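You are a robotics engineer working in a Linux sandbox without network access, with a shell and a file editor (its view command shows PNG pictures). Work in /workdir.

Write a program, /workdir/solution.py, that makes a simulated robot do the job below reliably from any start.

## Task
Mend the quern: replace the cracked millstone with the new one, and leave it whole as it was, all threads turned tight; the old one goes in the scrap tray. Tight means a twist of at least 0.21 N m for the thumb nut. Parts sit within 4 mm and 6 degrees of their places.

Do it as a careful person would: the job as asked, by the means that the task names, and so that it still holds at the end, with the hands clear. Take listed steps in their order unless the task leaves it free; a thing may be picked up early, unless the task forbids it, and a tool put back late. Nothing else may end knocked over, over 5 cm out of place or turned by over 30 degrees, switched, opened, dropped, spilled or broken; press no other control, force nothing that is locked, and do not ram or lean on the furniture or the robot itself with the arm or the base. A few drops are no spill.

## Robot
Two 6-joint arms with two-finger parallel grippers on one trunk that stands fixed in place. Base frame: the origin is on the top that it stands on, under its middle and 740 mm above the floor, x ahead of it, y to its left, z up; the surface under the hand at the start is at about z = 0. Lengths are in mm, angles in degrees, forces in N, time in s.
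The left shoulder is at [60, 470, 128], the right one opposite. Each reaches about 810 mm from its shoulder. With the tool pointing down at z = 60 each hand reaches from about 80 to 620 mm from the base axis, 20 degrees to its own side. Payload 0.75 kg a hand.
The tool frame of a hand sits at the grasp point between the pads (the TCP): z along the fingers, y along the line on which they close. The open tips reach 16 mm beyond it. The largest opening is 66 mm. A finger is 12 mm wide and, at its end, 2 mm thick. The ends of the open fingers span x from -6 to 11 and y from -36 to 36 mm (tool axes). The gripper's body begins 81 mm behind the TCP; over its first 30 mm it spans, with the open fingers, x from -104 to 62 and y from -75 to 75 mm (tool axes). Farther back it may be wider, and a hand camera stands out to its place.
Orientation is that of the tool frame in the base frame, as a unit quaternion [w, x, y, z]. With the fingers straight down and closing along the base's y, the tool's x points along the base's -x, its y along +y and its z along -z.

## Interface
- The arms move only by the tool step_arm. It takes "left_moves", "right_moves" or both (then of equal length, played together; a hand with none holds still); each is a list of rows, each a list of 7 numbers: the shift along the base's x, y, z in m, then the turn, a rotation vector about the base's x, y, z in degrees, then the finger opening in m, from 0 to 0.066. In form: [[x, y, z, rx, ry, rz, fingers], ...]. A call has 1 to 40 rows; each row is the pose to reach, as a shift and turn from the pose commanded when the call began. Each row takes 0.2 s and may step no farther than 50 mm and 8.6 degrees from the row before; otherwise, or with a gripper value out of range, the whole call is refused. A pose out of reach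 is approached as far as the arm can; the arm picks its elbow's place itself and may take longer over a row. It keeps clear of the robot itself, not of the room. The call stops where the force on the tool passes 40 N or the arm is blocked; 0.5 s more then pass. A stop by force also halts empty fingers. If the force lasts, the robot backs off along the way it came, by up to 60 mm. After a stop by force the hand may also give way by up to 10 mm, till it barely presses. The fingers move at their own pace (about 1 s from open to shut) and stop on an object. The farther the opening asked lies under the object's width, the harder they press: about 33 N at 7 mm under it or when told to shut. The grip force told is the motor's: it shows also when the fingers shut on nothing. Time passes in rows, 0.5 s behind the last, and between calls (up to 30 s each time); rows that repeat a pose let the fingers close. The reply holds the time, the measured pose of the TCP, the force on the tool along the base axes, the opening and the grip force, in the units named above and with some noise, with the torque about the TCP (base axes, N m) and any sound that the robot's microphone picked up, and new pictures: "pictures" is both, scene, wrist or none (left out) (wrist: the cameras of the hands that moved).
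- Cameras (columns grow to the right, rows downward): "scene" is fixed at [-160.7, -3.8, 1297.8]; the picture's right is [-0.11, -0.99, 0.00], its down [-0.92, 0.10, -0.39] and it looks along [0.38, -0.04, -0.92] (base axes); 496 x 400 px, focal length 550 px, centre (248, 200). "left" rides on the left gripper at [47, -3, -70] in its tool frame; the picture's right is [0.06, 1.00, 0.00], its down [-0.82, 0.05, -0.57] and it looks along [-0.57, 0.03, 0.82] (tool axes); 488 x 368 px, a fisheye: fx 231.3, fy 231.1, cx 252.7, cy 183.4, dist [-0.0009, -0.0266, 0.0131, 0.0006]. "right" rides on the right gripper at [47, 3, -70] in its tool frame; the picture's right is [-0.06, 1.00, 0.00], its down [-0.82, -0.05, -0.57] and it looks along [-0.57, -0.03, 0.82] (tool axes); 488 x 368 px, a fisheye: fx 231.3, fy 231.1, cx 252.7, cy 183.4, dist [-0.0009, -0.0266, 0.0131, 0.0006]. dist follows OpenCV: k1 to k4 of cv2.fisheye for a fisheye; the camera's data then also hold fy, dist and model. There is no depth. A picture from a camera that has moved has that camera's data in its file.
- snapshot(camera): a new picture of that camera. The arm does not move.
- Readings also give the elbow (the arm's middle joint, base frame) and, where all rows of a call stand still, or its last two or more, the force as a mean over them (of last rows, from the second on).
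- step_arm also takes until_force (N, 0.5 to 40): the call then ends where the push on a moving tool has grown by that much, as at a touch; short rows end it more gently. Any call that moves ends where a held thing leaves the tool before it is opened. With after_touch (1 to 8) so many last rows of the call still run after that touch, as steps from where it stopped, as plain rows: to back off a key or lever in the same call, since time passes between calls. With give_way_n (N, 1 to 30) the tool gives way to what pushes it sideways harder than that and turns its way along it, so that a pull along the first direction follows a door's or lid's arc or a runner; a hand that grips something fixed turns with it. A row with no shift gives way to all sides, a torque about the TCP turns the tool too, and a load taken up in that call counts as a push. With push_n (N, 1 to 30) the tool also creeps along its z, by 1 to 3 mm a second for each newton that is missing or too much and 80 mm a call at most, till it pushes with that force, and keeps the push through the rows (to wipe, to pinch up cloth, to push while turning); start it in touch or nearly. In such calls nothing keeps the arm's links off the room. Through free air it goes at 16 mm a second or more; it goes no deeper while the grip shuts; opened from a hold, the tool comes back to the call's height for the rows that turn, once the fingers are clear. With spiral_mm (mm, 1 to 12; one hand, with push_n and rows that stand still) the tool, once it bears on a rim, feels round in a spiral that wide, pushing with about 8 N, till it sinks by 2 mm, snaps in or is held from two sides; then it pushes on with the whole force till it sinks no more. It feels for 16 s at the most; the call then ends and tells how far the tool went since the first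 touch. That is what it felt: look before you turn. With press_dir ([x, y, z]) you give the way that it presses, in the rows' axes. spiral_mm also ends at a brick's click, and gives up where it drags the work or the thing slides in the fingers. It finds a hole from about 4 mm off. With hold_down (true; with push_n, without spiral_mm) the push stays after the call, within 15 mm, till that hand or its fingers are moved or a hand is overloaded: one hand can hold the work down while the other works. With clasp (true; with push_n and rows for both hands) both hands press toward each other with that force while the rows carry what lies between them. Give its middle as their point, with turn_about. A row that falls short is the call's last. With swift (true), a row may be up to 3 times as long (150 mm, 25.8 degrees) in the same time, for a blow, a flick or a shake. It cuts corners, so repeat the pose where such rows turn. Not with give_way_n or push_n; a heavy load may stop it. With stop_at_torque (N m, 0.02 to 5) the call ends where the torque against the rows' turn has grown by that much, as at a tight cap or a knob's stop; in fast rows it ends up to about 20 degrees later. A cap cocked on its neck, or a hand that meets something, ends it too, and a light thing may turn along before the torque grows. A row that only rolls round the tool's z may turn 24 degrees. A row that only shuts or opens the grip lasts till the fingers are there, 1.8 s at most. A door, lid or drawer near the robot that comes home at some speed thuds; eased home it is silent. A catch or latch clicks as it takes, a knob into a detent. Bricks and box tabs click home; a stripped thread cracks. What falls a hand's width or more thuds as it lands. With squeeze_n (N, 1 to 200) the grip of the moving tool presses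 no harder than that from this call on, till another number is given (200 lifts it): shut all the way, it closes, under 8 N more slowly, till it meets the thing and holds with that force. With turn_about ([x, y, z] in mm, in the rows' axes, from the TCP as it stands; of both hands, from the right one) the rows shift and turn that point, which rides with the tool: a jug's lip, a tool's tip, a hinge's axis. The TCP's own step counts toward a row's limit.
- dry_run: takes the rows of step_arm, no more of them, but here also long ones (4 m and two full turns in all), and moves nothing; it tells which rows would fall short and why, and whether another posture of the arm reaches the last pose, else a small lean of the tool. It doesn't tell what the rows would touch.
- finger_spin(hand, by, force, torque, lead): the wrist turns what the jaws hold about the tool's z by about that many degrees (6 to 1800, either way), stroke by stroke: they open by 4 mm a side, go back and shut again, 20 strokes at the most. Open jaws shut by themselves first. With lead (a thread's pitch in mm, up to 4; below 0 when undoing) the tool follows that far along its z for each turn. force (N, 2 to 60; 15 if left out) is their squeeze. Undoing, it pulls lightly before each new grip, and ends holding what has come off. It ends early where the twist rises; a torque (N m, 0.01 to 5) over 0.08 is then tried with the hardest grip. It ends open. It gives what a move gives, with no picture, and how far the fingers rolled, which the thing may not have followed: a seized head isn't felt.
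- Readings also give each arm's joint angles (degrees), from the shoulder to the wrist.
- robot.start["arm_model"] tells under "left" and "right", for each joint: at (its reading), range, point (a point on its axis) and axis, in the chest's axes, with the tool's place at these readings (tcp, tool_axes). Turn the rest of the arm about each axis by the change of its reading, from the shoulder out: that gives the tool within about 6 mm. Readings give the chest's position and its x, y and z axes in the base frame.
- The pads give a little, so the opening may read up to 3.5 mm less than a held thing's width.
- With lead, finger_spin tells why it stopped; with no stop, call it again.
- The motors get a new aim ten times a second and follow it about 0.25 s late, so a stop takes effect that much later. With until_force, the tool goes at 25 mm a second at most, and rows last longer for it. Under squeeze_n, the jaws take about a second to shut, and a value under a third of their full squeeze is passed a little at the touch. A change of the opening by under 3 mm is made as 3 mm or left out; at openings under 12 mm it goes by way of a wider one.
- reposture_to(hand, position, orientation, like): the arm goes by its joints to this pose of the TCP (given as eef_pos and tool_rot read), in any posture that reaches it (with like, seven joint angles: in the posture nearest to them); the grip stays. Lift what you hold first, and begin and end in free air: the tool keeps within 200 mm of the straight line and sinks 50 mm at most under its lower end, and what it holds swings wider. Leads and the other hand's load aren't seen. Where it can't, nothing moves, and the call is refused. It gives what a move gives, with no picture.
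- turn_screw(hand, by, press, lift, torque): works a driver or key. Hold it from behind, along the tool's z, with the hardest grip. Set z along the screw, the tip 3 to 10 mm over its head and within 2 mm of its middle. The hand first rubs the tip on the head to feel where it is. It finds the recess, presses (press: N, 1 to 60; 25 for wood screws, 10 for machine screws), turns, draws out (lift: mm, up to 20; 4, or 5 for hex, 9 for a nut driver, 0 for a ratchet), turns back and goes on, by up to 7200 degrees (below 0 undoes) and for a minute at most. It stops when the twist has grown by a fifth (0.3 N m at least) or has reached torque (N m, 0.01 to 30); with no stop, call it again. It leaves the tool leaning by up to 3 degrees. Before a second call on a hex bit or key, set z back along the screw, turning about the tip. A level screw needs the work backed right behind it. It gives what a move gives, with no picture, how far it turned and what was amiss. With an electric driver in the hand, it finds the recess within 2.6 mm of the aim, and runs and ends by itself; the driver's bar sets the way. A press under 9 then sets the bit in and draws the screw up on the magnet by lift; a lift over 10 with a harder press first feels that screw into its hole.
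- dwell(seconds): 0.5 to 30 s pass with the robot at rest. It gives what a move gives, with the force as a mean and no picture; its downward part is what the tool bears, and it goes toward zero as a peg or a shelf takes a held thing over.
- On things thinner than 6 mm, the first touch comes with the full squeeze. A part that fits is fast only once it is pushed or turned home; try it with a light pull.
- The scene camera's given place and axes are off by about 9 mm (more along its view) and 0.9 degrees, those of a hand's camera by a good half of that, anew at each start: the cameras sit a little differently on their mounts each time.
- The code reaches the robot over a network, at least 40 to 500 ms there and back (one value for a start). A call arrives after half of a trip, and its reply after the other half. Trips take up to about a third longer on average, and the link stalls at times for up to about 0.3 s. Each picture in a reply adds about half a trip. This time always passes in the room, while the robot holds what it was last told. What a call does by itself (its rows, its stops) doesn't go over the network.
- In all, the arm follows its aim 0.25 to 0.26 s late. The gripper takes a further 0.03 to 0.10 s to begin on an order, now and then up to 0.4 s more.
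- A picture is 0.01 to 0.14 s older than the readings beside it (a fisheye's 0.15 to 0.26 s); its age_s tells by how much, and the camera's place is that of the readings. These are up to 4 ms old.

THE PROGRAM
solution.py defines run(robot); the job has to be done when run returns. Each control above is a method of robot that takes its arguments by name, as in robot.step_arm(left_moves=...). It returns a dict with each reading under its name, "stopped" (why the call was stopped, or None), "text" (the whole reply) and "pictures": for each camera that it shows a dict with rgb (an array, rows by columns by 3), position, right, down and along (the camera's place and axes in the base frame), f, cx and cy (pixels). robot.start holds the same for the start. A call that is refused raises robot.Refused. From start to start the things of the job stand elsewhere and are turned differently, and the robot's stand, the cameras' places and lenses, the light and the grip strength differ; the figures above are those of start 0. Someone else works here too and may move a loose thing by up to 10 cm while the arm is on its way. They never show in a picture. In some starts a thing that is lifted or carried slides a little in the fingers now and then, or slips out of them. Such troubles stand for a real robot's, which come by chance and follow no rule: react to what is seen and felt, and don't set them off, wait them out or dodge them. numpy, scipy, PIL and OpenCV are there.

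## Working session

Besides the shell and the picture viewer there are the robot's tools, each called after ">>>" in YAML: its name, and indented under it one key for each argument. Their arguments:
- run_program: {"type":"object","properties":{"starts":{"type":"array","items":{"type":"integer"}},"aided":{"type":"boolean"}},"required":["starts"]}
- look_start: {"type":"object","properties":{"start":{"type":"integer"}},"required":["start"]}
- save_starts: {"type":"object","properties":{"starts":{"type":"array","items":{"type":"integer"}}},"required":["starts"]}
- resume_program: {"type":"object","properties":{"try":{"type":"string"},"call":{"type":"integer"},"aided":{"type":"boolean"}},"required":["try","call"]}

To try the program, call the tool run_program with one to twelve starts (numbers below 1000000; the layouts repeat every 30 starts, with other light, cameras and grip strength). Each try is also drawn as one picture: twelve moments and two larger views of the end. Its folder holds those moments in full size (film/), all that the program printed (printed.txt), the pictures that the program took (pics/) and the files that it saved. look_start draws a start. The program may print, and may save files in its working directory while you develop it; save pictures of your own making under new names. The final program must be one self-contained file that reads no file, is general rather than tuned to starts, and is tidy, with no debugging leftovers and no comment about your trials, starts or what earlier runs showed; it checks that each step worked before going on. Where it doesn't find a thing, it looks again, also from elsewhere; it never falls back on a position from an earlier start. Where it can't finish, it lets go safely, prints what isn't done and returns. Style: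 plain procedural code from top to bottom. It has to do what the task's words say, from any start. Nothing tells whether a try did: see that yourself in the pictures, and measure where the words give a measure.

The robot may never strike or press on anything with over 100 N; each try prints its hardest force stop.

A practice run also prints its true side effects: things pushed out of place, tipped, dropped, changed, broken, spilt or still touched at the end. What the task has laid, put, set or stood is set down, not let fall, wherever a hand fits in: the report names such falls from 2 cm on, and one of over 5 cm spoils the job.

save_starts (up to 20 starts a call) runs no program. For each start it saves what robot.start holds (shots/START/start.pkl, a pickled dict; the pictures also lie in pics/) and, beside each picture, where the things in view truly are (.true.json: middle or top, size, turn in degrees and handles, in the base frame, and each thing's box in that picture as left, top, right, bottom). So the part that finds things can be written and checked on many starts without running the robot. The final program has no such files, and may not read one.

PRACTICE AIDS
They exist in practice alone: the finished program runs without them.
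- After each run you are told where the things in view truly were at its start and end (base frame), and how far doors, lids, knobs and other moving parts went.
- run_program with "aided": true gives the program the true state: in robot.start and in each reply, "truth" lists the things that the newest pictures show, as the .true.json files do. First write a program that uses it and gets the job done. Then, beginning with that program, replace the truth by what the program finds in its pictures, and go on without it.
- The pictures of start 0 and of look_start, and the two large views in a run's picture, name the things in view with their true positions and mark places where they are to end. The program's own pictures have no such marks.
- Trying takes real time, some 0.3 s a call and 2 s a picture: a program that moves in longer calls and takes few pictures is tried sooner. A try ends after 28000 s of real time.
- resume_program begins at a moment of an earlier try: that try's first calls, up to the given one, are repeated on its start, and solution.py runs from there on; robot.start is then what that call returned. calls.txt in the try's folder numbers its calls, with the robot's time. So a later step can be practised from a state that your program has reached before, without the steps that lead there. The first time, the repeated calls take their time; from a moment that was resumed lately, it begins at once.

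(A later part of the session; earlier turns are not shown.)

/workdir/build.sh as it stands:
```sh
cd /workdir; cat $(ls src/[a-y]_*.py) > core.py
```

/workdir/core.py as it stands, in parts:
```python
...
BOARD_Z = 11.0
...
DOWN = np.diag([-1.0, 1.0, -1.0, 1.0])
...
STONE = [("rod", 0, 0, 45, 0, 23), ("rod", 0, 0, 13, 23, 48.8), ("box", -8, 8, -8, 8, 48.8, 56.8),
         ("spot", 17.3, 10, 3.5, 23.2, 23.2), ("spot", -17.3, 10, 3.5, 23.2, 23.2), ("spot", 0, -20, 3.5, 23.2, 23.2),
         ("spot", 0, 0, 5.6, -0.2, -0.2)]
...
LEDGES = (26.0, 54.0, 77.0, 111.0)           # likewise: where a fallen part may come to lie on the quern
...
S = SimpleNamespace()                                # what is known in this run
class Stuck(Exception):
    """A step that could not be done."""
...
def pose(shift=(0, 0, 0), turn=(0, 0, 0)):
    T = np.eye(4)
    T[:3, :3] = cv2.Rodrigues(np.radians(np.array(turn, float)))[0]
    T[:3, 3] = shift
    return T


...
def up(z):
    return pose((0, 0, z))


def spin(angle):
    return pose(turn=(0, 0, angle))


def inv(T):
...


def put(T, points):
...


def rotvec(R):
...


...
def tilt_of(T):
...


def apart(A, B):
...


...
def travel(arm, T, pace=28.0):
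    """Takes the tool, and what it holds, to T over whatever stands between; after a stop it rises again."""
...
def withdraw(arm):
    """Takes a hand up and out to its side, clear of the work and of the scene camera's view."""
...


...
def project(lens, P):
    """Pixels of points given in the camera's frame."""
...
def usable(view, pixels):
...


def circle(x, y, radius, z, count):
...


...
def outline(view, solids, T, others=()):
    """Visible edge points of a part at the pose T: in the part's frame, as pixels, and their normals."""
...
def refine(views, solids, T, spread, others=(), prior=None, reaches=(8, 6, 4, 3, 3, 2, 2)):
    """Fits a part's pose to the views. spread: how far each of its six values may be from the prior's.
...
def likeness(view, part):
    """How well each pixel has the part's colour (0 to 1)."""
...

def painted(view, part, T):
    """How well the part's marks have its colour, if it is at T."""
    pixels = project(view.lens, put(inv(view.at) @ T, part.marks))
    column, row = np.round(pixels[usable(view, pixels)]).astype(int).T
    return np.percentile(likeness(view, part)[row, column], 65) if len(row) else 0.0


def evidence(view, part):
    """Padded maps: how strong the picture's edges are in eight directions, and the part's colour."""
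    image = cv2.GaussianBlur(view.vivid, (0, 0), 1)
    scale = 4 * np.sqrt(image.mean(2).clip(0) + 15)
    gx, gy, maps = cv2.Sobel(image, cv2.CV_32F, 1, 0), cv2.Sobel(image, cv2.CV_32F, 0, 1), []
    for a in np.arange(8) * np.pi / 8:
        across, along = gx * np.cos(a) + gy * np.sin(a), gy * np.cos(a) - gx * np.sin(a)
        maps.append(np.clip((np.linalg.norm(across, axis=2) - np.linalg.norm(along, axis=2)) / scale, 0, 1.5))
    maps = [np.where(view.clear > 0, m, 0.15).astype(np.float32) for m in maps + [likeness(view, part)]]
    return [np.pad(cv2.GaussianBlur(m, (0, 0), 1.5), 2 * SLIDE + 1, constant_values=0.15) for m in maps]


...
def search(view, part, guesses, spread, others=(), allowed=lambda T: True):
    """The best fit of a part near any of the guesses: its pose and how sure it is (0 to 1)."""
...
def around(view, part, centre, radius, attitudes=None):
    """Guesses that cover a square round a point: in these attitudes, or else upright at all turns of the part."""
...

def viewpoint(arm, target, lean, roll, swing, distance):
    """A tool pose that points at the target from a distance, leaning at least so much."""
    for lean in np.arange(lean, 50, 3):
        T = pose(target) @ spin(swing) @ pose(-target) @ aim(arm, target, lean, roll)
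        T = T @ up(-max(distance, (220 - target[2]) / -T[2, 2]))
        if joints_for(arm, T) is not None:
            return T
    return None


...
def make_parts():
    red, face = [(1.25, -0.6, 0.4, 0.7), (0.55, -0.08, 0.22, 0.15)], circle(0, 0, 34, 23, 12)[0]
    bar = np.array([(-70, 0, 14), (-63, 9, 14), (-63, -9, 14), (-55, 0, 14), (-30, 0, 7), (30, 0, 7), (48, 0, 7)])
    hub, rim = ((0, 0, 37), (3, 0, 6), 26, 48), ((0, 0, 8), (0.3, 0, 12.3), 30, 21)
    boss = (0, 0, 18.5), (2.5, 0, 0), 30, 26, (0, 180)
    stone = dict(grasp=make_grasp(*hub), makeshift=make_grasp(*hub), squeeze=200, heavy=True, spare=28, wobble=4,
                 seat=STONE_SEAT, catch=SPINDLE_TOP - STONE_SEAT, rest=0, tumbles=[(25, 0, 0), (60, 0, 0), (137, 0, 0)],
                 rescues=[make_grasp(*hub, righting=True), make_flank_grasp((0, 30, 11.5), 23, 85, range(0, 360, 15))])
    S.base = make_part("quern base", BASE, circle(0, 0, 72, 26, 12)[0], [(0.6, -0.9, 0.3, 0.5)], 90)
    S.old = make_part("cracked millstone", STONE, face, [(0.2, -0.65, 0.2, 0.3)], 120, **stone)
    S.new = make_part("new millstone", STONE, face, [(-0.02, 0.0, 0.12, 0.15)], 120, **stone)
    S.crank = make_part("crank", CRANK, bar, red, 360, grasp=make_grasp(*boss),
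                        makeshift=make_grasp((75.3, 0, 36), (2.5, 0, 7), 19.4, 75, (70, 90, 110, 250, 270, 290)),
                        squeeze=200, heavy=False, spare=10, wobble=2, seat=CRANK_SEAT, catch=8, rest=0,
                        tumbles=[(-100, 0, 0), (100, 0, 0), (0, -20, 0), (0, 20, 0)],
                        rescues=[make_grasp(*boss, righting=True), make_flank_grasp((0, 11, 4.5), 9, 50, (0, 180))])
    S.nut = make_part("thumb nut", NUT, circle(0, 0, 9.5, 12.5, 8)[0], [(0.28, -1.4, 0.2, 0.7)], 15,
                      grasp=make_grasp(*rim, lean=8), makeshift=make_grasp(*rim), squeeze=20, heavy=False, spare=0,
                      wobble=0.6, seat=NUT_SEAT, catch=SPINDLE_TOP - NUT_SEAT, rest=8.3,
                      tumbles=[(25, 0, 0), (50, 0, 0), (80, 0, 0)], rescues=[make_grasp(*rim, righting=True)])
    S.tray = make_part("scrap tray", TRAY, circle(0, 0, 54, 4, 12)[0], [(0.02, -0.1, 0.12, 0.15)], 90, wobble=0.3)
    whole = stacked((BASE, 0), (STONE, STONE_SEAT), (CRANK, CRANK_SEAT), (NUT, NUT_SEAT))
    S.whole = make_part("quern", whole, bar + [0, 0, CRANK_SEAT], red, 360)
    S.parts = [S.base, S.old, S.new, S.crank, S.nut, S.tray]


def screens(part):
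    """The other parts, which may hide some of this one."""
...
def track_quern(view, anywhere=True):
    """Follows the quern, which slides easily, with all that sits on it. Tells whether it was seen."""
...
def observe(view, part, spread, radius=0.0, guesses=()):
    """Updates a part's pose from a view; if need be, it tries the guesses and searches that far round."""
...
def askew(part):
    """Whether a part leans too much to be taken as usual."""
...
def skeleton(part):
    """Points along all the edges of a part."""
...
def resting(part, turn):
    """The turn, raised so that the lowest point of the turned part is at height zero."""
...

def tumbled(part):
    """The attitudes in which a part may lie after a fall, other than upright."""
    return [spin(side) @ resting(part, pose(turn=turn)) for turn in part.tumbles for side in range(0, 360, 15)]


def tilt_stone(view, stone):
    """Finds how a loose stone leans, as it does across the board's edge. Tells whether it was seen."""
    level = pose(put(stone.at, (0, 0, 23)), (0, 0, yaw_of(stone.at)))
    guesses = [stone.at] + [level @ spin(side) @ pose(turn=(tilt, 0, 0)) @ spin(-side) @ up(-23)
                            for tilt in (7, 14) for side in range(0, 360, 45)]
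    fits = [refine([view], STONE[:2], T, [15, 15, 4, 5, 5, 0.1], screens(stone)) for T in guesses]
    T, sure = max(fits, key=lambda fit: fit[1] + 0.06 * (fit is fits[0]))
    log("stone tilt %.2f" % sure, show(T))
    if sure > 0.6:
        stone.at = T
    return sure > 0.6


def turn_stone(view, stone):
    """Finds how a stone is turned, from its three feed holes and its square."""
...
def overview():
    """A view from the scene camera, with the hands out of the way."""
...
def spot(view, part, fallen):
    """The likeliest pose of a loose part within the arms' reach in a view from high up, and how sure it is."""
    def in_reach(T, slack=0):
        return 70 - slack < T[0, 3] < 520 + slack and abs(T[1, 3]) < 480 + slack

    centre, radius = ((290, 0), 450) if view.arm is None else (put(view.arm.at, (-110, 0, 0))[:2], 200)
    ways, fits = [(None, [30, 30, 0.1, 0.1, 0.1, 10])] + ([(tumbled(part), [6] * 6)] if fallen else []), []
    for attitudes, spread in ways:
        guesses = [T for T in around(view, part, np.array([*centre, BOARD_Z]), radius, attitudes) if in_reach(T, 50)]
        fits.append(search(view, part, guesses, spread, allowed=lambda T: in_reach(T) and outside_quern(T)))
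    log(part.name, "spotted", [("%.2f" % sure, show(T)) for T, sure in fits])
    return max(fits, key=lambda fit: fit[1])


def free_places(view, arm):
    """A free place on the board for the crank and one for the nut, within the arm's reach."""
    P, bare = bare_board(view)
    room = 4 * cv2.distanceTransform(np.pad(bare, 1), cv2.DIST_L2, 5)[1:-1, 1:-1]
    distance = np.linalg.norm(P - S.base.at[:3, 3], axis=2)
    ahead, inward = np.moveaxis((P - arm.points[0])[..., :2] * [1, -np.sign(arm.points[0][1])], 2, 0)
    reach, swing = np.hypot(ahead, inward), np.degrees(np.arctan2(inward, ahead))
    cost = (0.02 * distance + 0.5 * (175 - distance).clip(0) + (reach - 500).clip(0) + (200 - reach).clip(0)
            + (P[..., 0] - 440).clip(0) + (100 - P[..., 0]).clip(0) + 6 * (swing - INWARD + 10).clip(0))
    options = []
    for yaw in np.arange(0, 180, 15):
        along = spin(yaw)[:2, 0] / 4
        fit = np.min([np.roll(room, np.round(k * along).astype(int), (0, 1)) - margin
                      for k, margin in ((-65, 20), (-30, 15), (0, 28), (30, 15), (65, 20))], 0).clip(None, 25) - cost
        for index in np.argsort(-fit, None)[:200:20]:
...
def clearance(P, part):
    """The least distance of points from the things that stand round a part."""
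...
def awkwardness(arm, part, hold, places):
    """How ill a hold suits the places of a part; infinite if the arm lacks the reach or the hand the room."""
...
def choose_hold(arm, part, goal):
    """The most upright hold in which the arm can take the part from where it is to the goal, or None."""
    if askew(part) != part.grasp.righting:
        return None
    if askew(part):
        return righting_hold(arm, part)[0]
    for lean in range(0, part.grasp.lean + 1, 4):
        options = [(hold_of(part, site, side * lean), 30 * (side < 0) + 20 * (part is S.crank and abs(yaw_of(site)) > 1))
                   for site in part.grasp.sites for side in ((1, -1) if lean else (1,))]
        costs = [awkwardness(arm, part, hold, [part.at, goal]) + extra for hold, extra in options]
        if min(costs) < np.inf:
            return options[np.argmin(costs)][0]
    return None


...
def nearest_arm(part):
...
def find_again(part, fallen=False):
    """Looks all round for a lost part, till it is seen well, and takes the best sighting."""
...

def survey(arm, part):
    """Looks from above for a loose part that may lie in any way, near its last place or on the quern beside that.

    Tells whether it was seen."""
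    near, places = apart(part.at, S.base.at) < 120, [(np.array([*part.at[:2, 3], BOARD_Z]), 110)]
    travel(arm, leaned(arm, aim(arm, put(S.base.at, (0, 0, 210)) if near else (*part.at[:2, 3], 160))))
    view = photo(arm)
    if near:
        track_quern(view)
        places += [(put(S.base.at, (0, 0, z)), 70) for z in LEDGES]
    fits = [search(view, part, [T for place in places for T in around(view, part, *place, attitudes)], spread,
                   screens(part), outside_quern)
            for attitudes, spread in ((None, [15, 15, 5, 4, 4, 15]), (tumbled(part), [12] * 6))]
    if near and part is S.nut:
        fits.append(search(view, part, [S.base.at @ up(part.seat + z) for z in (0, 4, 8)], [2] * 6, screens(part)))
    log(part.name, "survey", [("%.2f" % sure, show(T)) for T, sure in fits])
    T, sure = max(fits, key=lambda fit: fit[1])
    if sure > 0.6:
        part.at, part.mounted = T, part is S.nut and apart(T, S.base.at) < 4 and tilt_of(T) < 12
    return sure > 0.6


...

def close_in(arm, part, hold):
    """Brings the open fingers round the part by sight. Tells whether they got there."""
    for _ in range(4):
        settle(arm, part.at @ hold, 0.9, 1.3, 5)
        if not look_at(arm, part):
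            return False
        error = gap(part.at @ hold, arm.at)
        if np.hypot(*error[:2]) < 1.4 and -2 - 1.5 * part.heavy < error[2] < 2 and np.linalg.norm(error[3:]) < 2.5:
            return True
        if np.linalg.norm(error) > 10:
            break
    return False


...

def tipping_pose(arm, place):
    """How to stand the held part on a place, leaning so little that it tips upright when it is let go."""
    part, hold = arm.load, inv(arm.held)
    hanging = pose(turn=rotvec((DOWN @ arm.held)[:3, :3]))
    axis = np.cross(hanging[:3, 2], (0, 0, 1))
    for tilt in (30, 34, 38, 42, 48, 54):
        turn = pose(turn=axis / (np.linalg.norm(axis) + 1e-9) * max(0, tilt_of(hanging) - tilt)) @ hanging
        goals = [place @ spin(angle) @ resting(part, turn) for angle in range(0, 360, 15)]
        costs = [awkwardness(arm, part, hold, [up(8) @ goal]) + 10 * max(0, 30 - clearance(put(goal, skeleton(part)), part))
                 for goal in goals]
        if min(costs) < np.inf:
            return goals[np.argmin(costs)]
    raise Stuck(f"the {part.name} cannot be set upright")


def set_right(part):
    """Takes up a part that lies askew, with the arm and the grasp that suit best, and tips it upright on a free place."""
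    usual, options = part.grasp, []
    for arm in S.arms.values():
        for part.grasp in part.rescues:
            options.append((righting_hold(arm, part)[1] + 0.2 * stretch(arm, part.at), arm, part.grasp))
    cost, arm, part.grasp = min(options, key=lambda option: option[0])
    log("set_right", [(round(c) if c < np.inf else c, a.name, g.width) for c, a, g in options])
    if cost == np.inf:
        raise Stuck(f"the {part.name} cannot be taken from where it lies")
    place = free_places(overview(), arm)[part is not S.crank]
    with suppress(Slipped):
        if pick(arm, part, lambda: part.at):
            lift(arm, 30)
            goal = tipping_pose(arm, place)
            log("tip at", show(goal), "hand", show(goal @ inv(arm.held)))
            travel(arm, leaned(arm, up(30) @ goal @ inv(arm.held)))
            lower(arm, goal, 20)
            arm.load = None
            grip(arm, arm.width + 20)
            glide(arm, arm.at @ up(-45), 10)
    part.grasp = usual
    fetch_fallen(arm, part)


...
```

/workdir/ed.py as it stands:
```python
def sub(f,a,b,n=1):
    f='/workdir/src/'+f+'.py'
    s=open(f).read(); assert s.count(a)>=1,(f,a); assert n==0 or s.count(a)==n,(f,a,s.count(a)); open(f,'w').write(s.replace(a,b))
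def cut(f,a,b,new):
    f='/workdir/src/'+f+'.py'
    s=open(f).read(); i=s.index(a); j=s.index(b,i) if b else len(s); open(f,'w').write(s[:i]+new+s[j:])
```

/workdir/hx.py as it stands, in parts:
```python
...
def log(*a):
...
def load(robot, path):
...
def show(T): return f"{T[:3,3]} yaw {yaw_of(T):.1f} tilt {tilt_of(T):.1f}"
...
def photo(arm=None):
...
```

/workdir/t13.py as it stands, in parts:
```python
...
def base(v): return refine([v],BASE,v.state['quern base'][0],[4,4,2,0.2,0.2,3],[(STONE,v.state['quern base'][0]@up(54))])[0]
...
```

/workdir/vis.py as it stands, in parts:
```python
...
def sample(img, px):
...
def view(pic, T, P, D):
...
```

View /workdir/v/b.png

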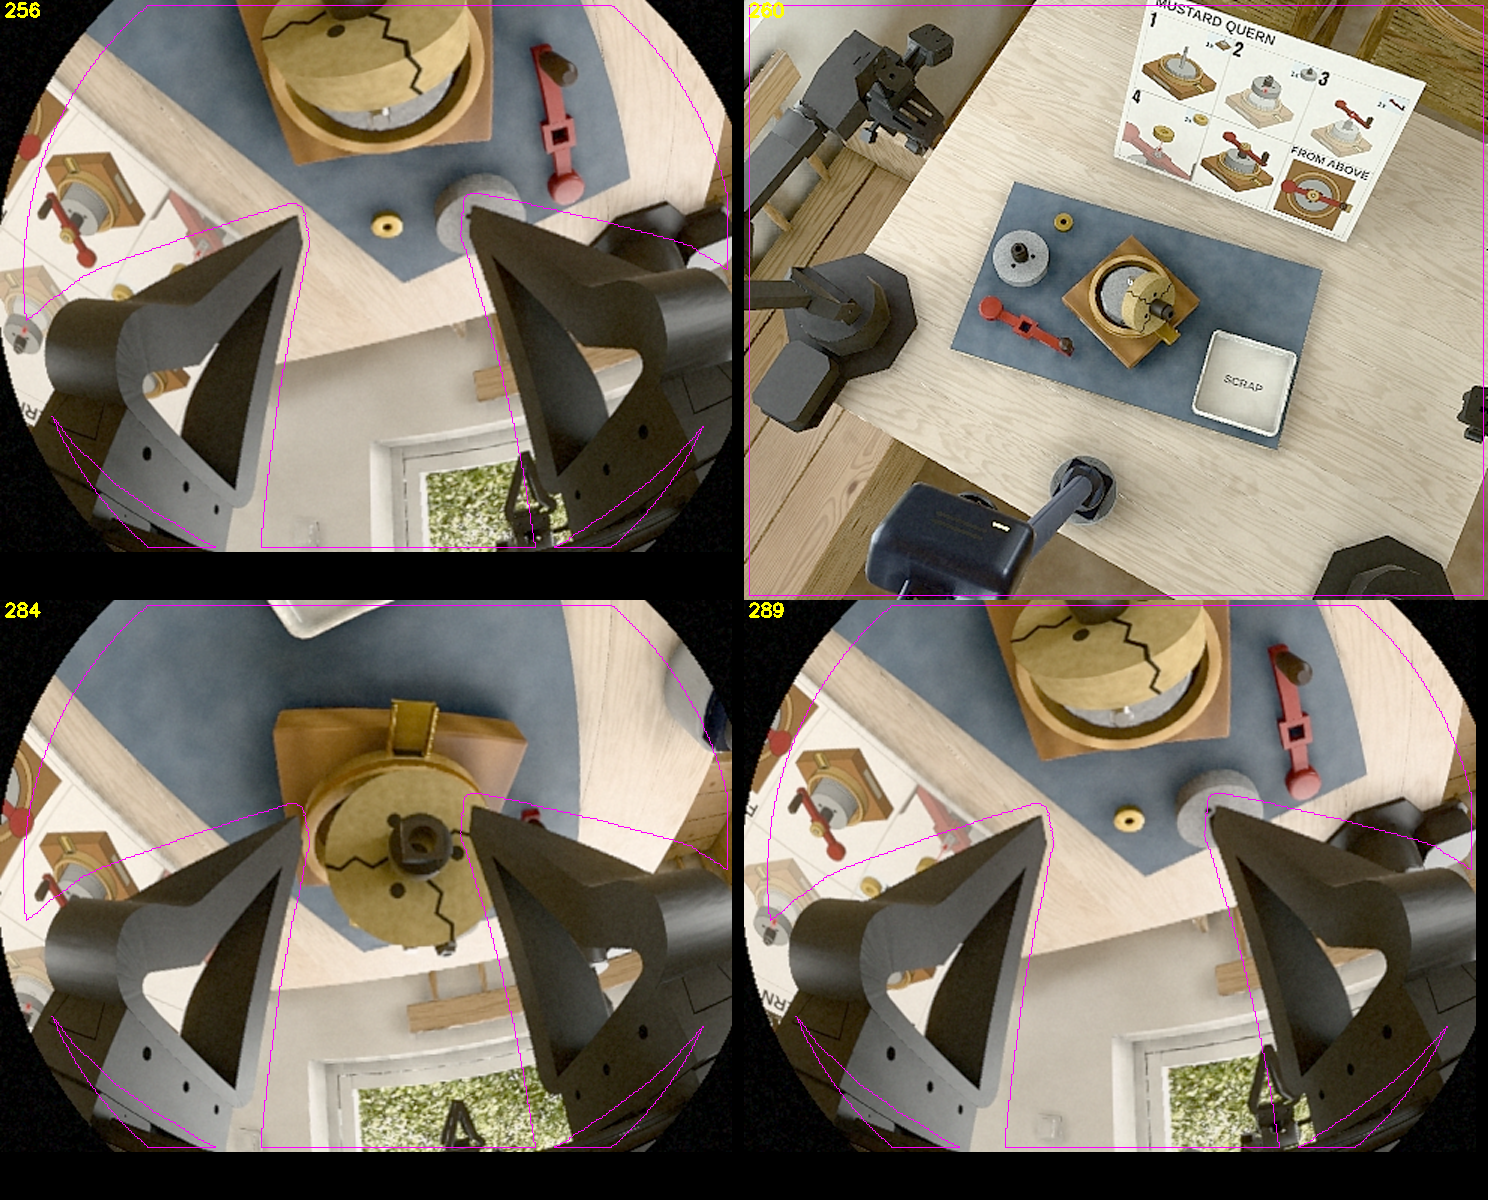

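View /workdir/v/a.png

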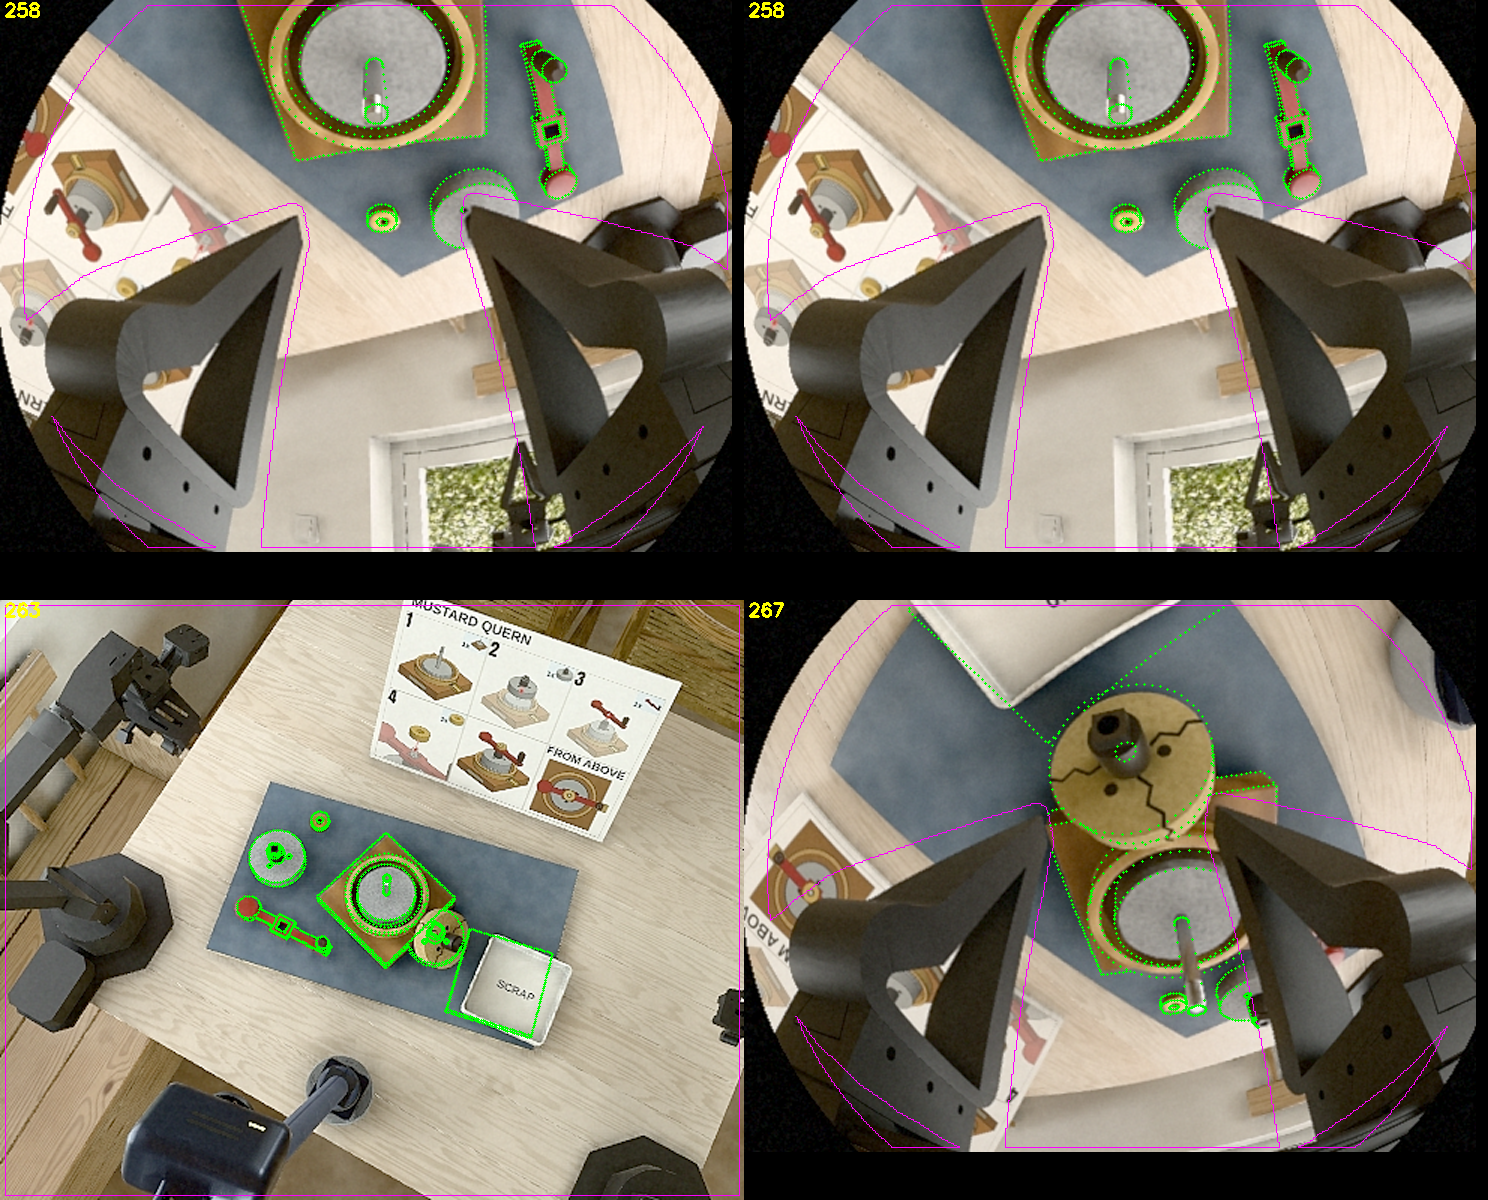

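```bash
cd /workdir && export OMP_NUM_THREADS=1 && python3 - <<'E'
from ed import *
cut('f_parts','def tumbled(part):','def tilt_stone','''def attitudes_of(part, turn):
    """The attitudes in which a part rests when it has tumbled by that turn."""
    return [spin(side) @ resting(part, pose(turn=turn)) for side in range(0, 360, 15)]


def likeliest(view, part, fits):
    """The fit that explains most; a plain outline is easily matched, so a rich one counts for more."""
    return max(fits, key=lambda fit: fit[1] * len(outline(view, part.solids, fit[0])[0]) ** 0.3)


''')
sub('f_parts','''    ways, fits = [(None, [30, 30, 0.1, 0.1, 0.1, 10])] + ([(tumbled(part), [6] * 6)] if fallen else []), []
''','''    ways, fits = [(None, [30, 30, 0.1, 0.1, 0.1, 10])], []
    if fallen:
        ways += [(attitudes_of(part, turn), [6] * 6) for turn in part.tumbles]
''')
sub('f_parts','''    log(part.name, "spotted", [("%.2f" % sure, show(T)) for T, sure in fits])
    return max(fits, key=lambda fit: fit[1])
''','''    log(part.name, "spotted", [("%.2f" % sure, show(T)) for T, sure in fits])
    return likeliest(view, part, fits)


def spot_near(view, part):
    """The likeliest pose of a part that may lie in any way near its last place, or on the quern beside that."""
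    places, fits = [(np.array([*part.at[:2, 3], BOARD_Z]), 110)], []
    if apart(part.at, S.base.at) < 120:
        track_quern(view)
        places += [(put(S.base.at, (0, 0, z)), 70) for z in LEDGES]
        if part is S.nut:
            fits.append(search(view, part, [S.base.at @ up(part.seat + z) for z in (0, 4, 8)], [2] * 6, screens(part)))
    for attitudes, spread in [(None, [15, 15, 5, 4, 4, 15])] + [(attitudes_of(part, turn), [12] * 6) for turn in part.tumbles]:
        guesses = [T for place in places for T in around(view, part, *place, attitudes)]
        fits.append(search(view, part, guesses, spread, screens(part), outside_quern))
    log(part.name, "survey", [("%.2f" % sure, show(T)) for T, sure in fits])
    return likeliest(view, part, fits)
''')
cut('g_hands','def survey(arm, part):','def close_in','''def survey(arm, part, enough):
    """Looks from above for a loose part round its last place. Tells whether it was seen so well."""
    near = apart(part.at, S.base.at) < 120
    target = np.array([*(part.at[:2, 3] + S.base.at[:2, 3]) / 2, 70] if near else [*part.at[:2, 3], BOARD_Z])
    T = viewpoint(arm, target, 0, 0, 0, 150, 220 if near else 160)
    if T is None:
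        return False
    travel(arm, T)
    T, sure = spot_near(photo(arm), part)
    if sure > enough:
        part.at, part.mounted = T, part is S.nut and apart(T, S.base.at) < 4 and tilt_of(T) < 12
    return sure > enough


def search_for(arm, part):
    """Finds a part that is not where it was taken to be."""
    if part.mounted:
        find_again(part)
    elif not survey(arm, part, 0.6):
        find_again(part, fallen=True)
        looker = nearest_arm(part)
        survey(looker, part, 0.5)
        if looker is not arm:
            withdraw(looker)


''')
sub('e_calib','''def viewpoint(arm, target, lean, roll, swing, distance):
    """A tool pose that points at the target from a distance, leaning at least so much."""''','''def viewpoint(arm, target, lean, roll, swing, distance, height=220):
    """A tool pose that points at the target from at least that distance and height, leaning at least so much."""''')
sub('e_calib','(220 - target[2])','(height - target[2])')
cut('h_job','def tipping_pose','def set_right','''def tipping_pose(arm, places):
    """How to stand the held part on one of the places, leaning so little that it tips upright when it is let go."""
    part, hold, options = arm.load, inv(arm.held), [(np.inf, None)]
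    hanging = pose(turn=rotvec((DOWN @ arm.held)[:3, :3]))
    axis = np.cross(hanging[:3, 2], (0, 0, 1))
    for tilt in (0, 15, 30, 34, 38, 42, 48, 54):
        turn = resting(part, pose(turn=axis / (np.linalg.norm(axis) + 1e-9) * max(0, tilt_of(hanging) - tilt)) @ hanging)
        for place, angle in product(places, range(0, 360, 15)):
            goal = place @ spin(angle) @ turn
            room = clearance(put(goal, skeleton(part)), part)
            if room > 8:
                options.append((awkwardness(arm, part, hold, [up(8) @ goal]) + 10 * max(0, 30 - room) + 20 * tilt, goal))
    cost, goal = min(options, key=lambda option: option[0])
    if cost == np.inf:
        raise Stuck(f"the {part.name} cannot be set upright")
    return goal


''')
sub('h_job','''    place = free_places(overview(), arm)[part is not S.crank]
''','''    places = list(free_places(overview(), arm))
    if part.at[2, 3] < BOARD_Z + 25:
        places.append(pose((*part.at[:2, 3], BOARD_Z)))
''')
sub('h_job','goal = tipping_pose(arm, place)','goal = tipping_pose(arm, places)')
sub('f_parts','tumbles=[(-100, 0, 0), (100, 0, 0),','tumbles=[(-108, 0, 0), (108, 0, 0),')
E
sh build.sh; cat > t20.py <<'E'
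from hx import *
import time
class R: f=sys.stdout
def case(run, n, name, at=None):
    V=pickle.load(open(f'runs/{run}/views.pkl','rb')); v=min(V,key=lambda v:abs(v.n-n)); make_parts(); S.robot=R
    for p in S.parts: p.at,p.mounted=v.state[p.name]
    part=getattr(S,name); part.mounted=False
    t=time.time(); print('==',run,v.n)
    T,sure=spot_near(v,part) if v.arm else spot(v,part,True)
    print('->',show(T),round(sure,2),'t',round(time.time()-t,1))
for a in sys.argv[1:]:
    r,n,p=a.split(':'); case(r+'_start70',int(n),p)
E
python3 vw.py 077_start70; python3 vw.py 079_start70 | cut -c1-400; (python3 t20.py 078:284:old 078:260:old > o1.txt &  python3 t20.py 080:267:old 080:263:old > o2.txt & python3 t20.py 077:268:old 077:264:old 077:326:old > o3.txt; wait; cat o1.txt o2.txt o3.txt); nproc
```

```text
[(257, 'r'), (260, 'r'), (264, 's'), (268, 'r'), (272, 's'), (277, 'r'), (280, 'r'), (288, 'r'), (295, 'r'), (301, 'r'), (326, 'r'), (329, 'r'), (332, 'r'), (336, 'r'), (342, 'r'), (348, 'r'), (353, 's'), (358, 'r'), (365, 'r'), (369, 'r'), (371, 'r')]
[(218, 'l'), (221, 's'), (224, 'l'), (228, 's'), (233, 'l'), (236, 'l'), (240, 'l'), (246, 'l'), (263, 'l'), (267, 's'), (271, 'l'), (274, 'l'), (278, 'l'), (283, 'l'), (308, 'l'), (312, 's'), (316, 'l'), (319, 'l'), (322, 'l'), (326, 's'), (330, 'l'), (333, 'l'), (336, 'l'), (340, 's'), (344, 'l'), (347, 'l'), (350, 'l'), (353, 'l'), (356, 'l'), (359, 'l'), (363, 's'), (367, 'l'), (374, 'l'), (37
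== 078_start70 284
    quern seen 0.57 [288.2  79.   10.8] yaw -107.3 tilt 0.0
    cracked millstone survey [('0.33', '[275.9  89.9  85.9] yaw 35.4 tilt 1.9'), ('0.42', '[284.4  42.5  81.5] yaw -25.9 tilt 22.0'), ('0.54', '[279.1  49.3  95.5] yaw -8.1 tilt 57.8'), ('0.75', '[276.4  29.3 109.9] yaw -177.3 tilt 129.8')]
-> [276.4  29.3 109.9] yaw -177.3 tilt 129.8 0.75 t 24.7
== 078_start70 260
    cracked millstone spotted [('0.37', '[ 70.8 399.4  11. ] yaw 30.1 tilt 0.0'), ('0.37', '[ 71.4 380.2  31.2] yaw -180.0 tilt 25.3'), ('0.53', '[314.6  26.   50.6] yaw -116.8 tilt 57.7'), ('0.53', '[323.2  22.   58.7] yaw -118.5 tilt 138.3')]
-> [314.6  26.   50.6] yaw -116.8 tilt 57.7 0.53 t 7.2
== 080_start70 267
    cracked millstone survey [('0.41', '[277.2 -23.4  15.6] yaw 57.5 tilt 3.6'), ('0.42', '[277.1 -22.5  32.5] yaw -59.5 tilt 24.3'), ('0.51', '[268.7 -21.8  46.7] yaw 0.8 tilt 50.9'), ('0.88', '[267.4 -37.9  59.9] yaw 169.4 tilt 132.1')]
-> [267.4 -37.9  59.9] yaw 169.4 tilt 132.1 0.88 t 8.0
== 080_start70 263
    cracked millstone spotted [('0.58', '[274.3 -29.2  11. ] yaw 54.5 tilt 0.0'), ('0.63', '[273.9 -25.3  30. ] yaw -46.5 tilt 20.0'), ('0.71', '[265.6 -17.2  49.9] yaw -2.7 tilt 55.6'), ('0.77', '[266.6 -40.7  59.5] yaw 177.4 tilt 135.3')]
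-> [265.6 -17.2  49.9] yaw -2.7 tilt 55.6 0.71 t 12.7
== 077_start70 268
    cracked millstone survey [('0.33', '[249.9 -74.3  13.1] yaw 50.5 tilt 3.8'), ('0.43', '[250.2 -70.   43. ] yaw 30.3 tilt 29.2'), ('0.42', '[250.6 -77.7  47.4] yaw 152.2 tilt 59.3'), ('0.94', '[253.3 -84.2  62.3] yaw -175.3 tilt 141.2')]
-> [253.3 -84.2  62.3] yaw -175.3 tilt 141.2 0.94 t 8.5
== 077_start70 264
    cracked millstone spotted [('0.45', '[258.1 -77.9  11. ] yaw 62.3 tilt 0.0'), ('0.39', '[250.7 -74.5  30.9] yaw 30.2 tilt 24.1'), ('0.50', '[514.7  47.9  47.6] yaw 81.0 tilt 59.4'), ('0.85', '[251.3 -86.8  60.6] yaw -177.6 tilt 141.8')]
-> [251.3 -86.8  60.6] yaw -177.6 tilt 141.8 0.85 t 12.4
== 077_start70 326
    cracked millstone survey [('0.76', '[ 440.5 -143.6   10.1] yaw 85.5 tilt 0.8'), ('0.50', '[ 438.  -145.3   21.8] yaw 114.0 tilt 23.5'), ('0.41', '[556.1   5.1  46.9] yaw 102.8 tilt 65.0'), ('0.50', '[ 431.9 -150.8   49.5] yaw 108.0 tilt 144.3')]
-> [ 440.5 -143.6   10.1] yaw 85.5 tilt 0.8 0.76 t 4.8
1
```

```bash
cd /workdir && export OMP_NUM_THREADS=1 && python3 - <<'E'
from ed import *
cut('f_parts','def likeliest(view, part, fits):','def tilt_stone','''def likeliest(view, part, fits):
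    """The best of the fits. A stone's disc looks alike from both sides; the dark hub tells which is up."""
    T, sure = max(fits, key=lambda fit: fit[1])
    if part.solids is STONE and tilt_of(T) > 90:
        other = T @ pose((0, 0, 23), (180, 0, 0))
        hub, face = (sample(view, view.rgb, put(other, P)) for P in (circle(0, 0, 8, 42, 12)[0], part.marks))
        log("hub", np.median(hub), np.median(face))
        if hub.size and face.size and np.median(hub) < 0.5 * np.median(face):
            return other, sure
    return T, sure


''')
cut('d_vision','def painted(view, part, T):','def evidence','''def sample(view, image, points):
    """The values of an image of the view at those of the points that it shows."""
    pixels = project(view.lens, put(inv(view.at), points))
    column, row = np.round(pixels[usable(view, pixels)]).astype(int).T
    return image[row, column]


def painted(view, part, T):
    """How well the part's marks have its colour, if it is at T."""
    values = sample(view, likeness(view, part), put(T, part.marks))
    return np.percentile(values, 65) if values.size else 0.0


''')
sub('g_hands','''    if askew(part):
        return observe(view, part, [6] * 6)
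''','''    if askew(part):
        if radius and part.solids is STONE:
            part.at = refine([view], STONE[:2], part.at, [6] * 6, screens(part))[0]
            turn_stone(view, part)
        return observe(view, part, [6] * 6)
''')
E
sh build.sh; cat >> t20.py <<'E'
E
sed -i 's/^    print(.->.*/&\n    if v.arm and part.solids is STONE:\n        part.at=T; part.at=refine([v], STONE[:2], part.at, [6] * 6, screens(part))[0]; turn_stone(v,part); observe(v,part,[6]*6)/' t20.py; python3 t20.py 078:284:old 080:267:old 080:263:old 077:268:old 077:264:old | cut -c1-200
```

```text
== 078_start70 284
    quern seen 0.57 [288.2  79.   10.8] yaw -107.3 tilt 0.0
    cracked millstone survey [('0.33', '[275.9  89.9  85.9] yaw 35.4 tilt 1.9'), ('0.42', '[284.4  42.5  81.5] yaw -25.9 tilt 22.0'), ('0.54', '[279.1  49.3  95.5] yaw -8.1 tilt 57.8'), ('0.75', '[276
    hub 18.0 99.0
-> [275.   46.9  95.2] yaw -177.3 tilt 50.2 0.75 t 15.2
    stone turn [(-105, np.float64(19.9)), (15, np.float64(13.1)), (155, np.float64(13.1))]
    cracked millstone seen 0.55 [275.5  49.1  94.7] yaw -104.9 tilt 52.4 change [ 0.6  1.6 -0.7  0.5 -0.8 -0.5]
== 080_start70 267
    cracked millstone survey [('0.41', '[277.2 -23.4  15.6] yaw 57.5 tilt 3.6'), ('0.42', '[277.1 -22.5  32.5] yaw -59.5 tilt 24.3'), ('0.51', '[268.7 -21.8  46.7] yaw 0.8 tilt 50.9'), ('0.88', '[267.
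    hub 12.0 90.5
-> [269.3 -21.   44.5] yaw 169.4 tilt 47.9 0.88 t 4.1
    stone turn [(-114, np.float64(37.1)), (6, np.float64(12.2)), (142, np.float64(18.2))]
    cracked millstone seen 0.86 [269.6 -20.7  42.9] yaw -113.7 tilt 46.2 change [ 0.1  0.  -0.6 -0.3 -0.1 -0.1]
== 080_start70 263
    cracked millstone spotted [('0.58', '[274.3 -29.2  11. ] yaw 54.5 tilt 0.0'), ('0.63', '[273.9 -25.3  30. ] yaw -46.5 tilt 20.0'), ('0.71', '[265.6 -17.2  49.9] yaw -2.7 tilt 55.6'), ('0.77', '[26
    hub 17.5 90.5
-> [268.1 -24.6  43.2] yaw 177.4 tilt 44.7 0.77 t 7.2
== 077_start70 268
    cracked millstone survey [('0.33', '[249.9 -74.3  13.1] yaw 50.5 tilt 3.8'), ('0.43', '[250.2 -70.   43. ] yaw 30.3 tilt 29.2'), ('0.42', '[250.6 -77.7  47.4] yaw 152.2 tilt 59.3'), ('0.94', '[253
    hub 120.5 125.0
-> [253.3 -84.2  62.3] yaw -175.3 tilt 141.2 0.94 t 4.6
    stone turn [(-169, np.float64(4.6)), (64, np.float64(4.6)), (-43, np.float64(4.6))]
    cracked millstone seen 0.93 [253.3 -84.2  62.4] yaw 64.3 tilt 141.3 change [-0.   0.1 -0.1 -0.2 -0.1 -0.1]
== 077_start70 264
    cracked millstone spotted [('0.45', '[258.1 -77.9  11. ] yaw 62.3 tilt 0.0'), ('0.39', '[250.7 -74.5  30.9] yaw 30.2 tilt 24.1'), ('0.50', '[514.7  47.9  47.6] yaw 81.0 tilt 59.4'), ('0.85', '[251
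    hub 119.0 115.5
-> [251.3 -86.8  60.6] yaw -177.6 tilt 141.8 0.85 t 6.5
```

```bash
cd /workdir && cat > queue.txt <<'E'
051_start70 drop 2 2
053_start70 drop 2 2
049_start70 drop 1 1
E
```

```text
(no output)
```

>>> resume_program:
  try: "051_start70"
  call: 251
  aided: true

```text
start 70: the program crashed; ended at 637 s after 89 calls; force stops 0; side effects: none; picture: runs/081_start70/film.png
truly, at the start (base frame, mm): quern base middle [293.0, 71.0, 75.0], turned -107.0 degrees; millstone middle [275.0, 271.0, 40.0], turned 146.0 degrees; quern crank middle [295.0, 78.0, 140.0], turned -107.0 degrees; thumb nut middle [295.0, 80.0, 130.0], turned -107.0 degrees; cracked millstone middle [295.0, 80.0, 94.0], turned -107.0 degrees; scrap top [263.0, -139.0, 15.0], turned -79.0 degrees; scrap tray middle [263.0, -139.0, 22.0], turned -79.0 degrees; quern board middle [294.0, 64.0, 6.0], turned -79.0 degrees; quern leaflet middle [636.0, 36.0, 133.0], turned -84.0 degrees
truly, at the end (base frame, mm): quern base middle [292.0, 71.0, 75.0], turned -107.0 degrees; millstone middle [275.0, 272.0, 40.0], turned 146.0 degrees; quern crank middle [178.0, 206.0, 36.0], turned -90.0 degrees; thumb nut middle [368.0, 243.0, 22.0], turned -156.0 degrees; cracked millstone middle [425.0, 216.0, 40.0], turned -60.0 degrees; scrap top [263.0, -139.0, 15.0], turned -79.0 degrees; scrap tray middle [263.0, -139.0, 22.0], turned -79.0 degrees
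REDO 051_start70 drop 2 2
CHECKPOINT fall296 296
CHECKPOINT fall326 326
calls 340 real 368 cpu 104
Traceback (most recent call last):
  File "solution.py", line 11, in run
    devrun(robot,f'{name}/ck_{ck}.pkl',k,before)
    ~~~~~~^^^^^^^^^^^^^^^^^^^^^^^^^^^^^^^^^^^^^^
  File "/workdir/hx.py", line 88, in devrun
    action(); tr(*ALL); save(str(k + 1))
    ~~~~~~^^
  File "/workdir/core.py", line 1718, in scrap_old_stone
    shift(arm, S.old, lambda: swung(arm, S.old, S.tray.at @ up(4)), scrap)
    ~~~~~^^^^^^^^^^^^^^^^^^^^^^^^^^^^^^^^^^^^^^^^^^^^^^^^^^^^^^^^^^^^^^^^^
  File "/workdir/core.py", line 1649, in shift
    rearrange(arm, part, place())
    ~~~~~~~~~^^^^^^^^^^^^^^^^^^^^
  File "/workdir/core.py", line 1633, in rearrange
    shift(arm, part, lambda: turned, lambda arm: set_down(arm, turned))
    ~~~~~^^^^^^^^^^^^^^^^^^^^^^^^^^^^^^^^^^^^^^^^^^^^^^^^^^^^^^^^^^^^^^
  File "/workdir/core.py", line 1649, in shift
    rearrange(arm, part, place())
    ~~~~~~~~~^^^^^^^^^^^^^^^^^^^^
  File "/workdir/core.py", line 1629, in rearrange
    raise Stuck(f"the {part.name} cannot be taken from where it lies")
core.Stuck: the cracked millstone cannot be taken from where it lies
```

>>> resume_program:
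  try: "053_start70"
  call: 252
  aided: true

```text
start 70: the program ran to its end; ended at 585 s after 98 calls; force stops 0; side effects: none; picture: runs/082_start70/film.png
truly, at the start (base frame, mm): quern base middle [293.0, 71.0, 75.0], turned -107.0 degrees; millstone middle [275.0, 271.0, 40.0], turned 146.0 degrees; quern crank middle [295.0, 78.0, 140.0], turned -107.0 degrees; thumb nut middle [295.0, 80.0, 130.0], turned -107.0 degrees; cracked millstone middle [295.0, 80.0, 94.0], turned -107.0 degrees; scrap top [263.0, -139.0, 15.0], turned -79.0 degrees; scrap tray middle [263.0, -139.0, 22.0], turned -79.0 degrees; quern board middle [294.0, 64.0, 6.0], turned -79.0 degrees; quern leaflet middle [636.0, 36.0, 133.0], turned -84.0 degrees
truly, at the end (base frame, mm): quern base middle [292.0, 70.0, 75.0], turned -107.0 degrees; millstone middle [275.0, 272.0, 40.0], turned 146.0 degrees; quern crank middle [178.0, 206.0, 36.0], turned -90.0 degrees; thumb nut middle [364.0, 244.0, 18.0], turned -161.0 degrees; cracked millstone middle [263.0, -170.0, 44.0], turned 154.0 degrees; scrap top [266.0, -165.0, 15.0], turned -86.0 degrees; scrap tray middle [266.0, -165.0, 22.0], turned -86.0 degrees; quern board middle [294.0, 64.0, 6.0], turned -79.0 degrees
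REDO 053_start70 drop 2 2
CHECKPOINT fall296 296
CHECKPOINT 3 346
mended
calls 350 real 271 cpu 26
```

>>> resume_program:
  try: "049_start70"
  call: 213
  aided: true

```text
start 70: the program ran to its end; ended at 595 s after 118 calls; force stops 3, the hardest at 46 N; side effects: none; picture: runs/083_start70/film.png
truly, at the start (base frame, mm): quern base middle [293.0, 71.0, 75.0], turned -107.0 degrees; millstone middle [275.0, 271.0, 40.0], turned 146.0 degrees; quern crank middle [295.0, 78.0, 140.0], turned -107.0 degrees; thumb nut middle [295.0, 80.0, 130.0], turned -107.0 degrees; cracked millstone middle [295.0, 80.0, 94.0], turned -107.0 degrees; scrap top [263.0, -139.0, 15.0], turned -79.0 degrees; scrap tray middle [263.0, -139.0, 22.0], turned -79.0 degrees; quern board middle [294.0, 64.0, 6.0], turned -79.0 degrees; quern leaflet middle [636.0, 36.0, 133.0], turned -84.0 degrees
truly, at the end (base frame, mm): quern base middle [293.0, 72.0, 75.0], turned -107.0 degrees; millstone middle [215.0, 238.0, 40.0], turned 145.0 degrees; quern crank middle [336.0, 274.0, 36.0], turned -1.0 degrees; thumb nut middle [364.0, 244.0, 18.0], turned -161.0 degrees; cracked millstone middle [295.0, 81.0, 94.0], turned -107.0 degrees; scrap top [263.0, -139.0, 15.0], turned -79.0 degrees; scrap tray middle [263.0, -139.0, 22.0], turned -79.0 degrees; quern board middle [294.0, 64.0, 6.0], turned -79.0 degrees
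REDO 049_start70 drop 1 1
CHECKPOINT fall265 265
CHECKPOINT 2 326
mended
calls 331 real 415 cpu 81
```

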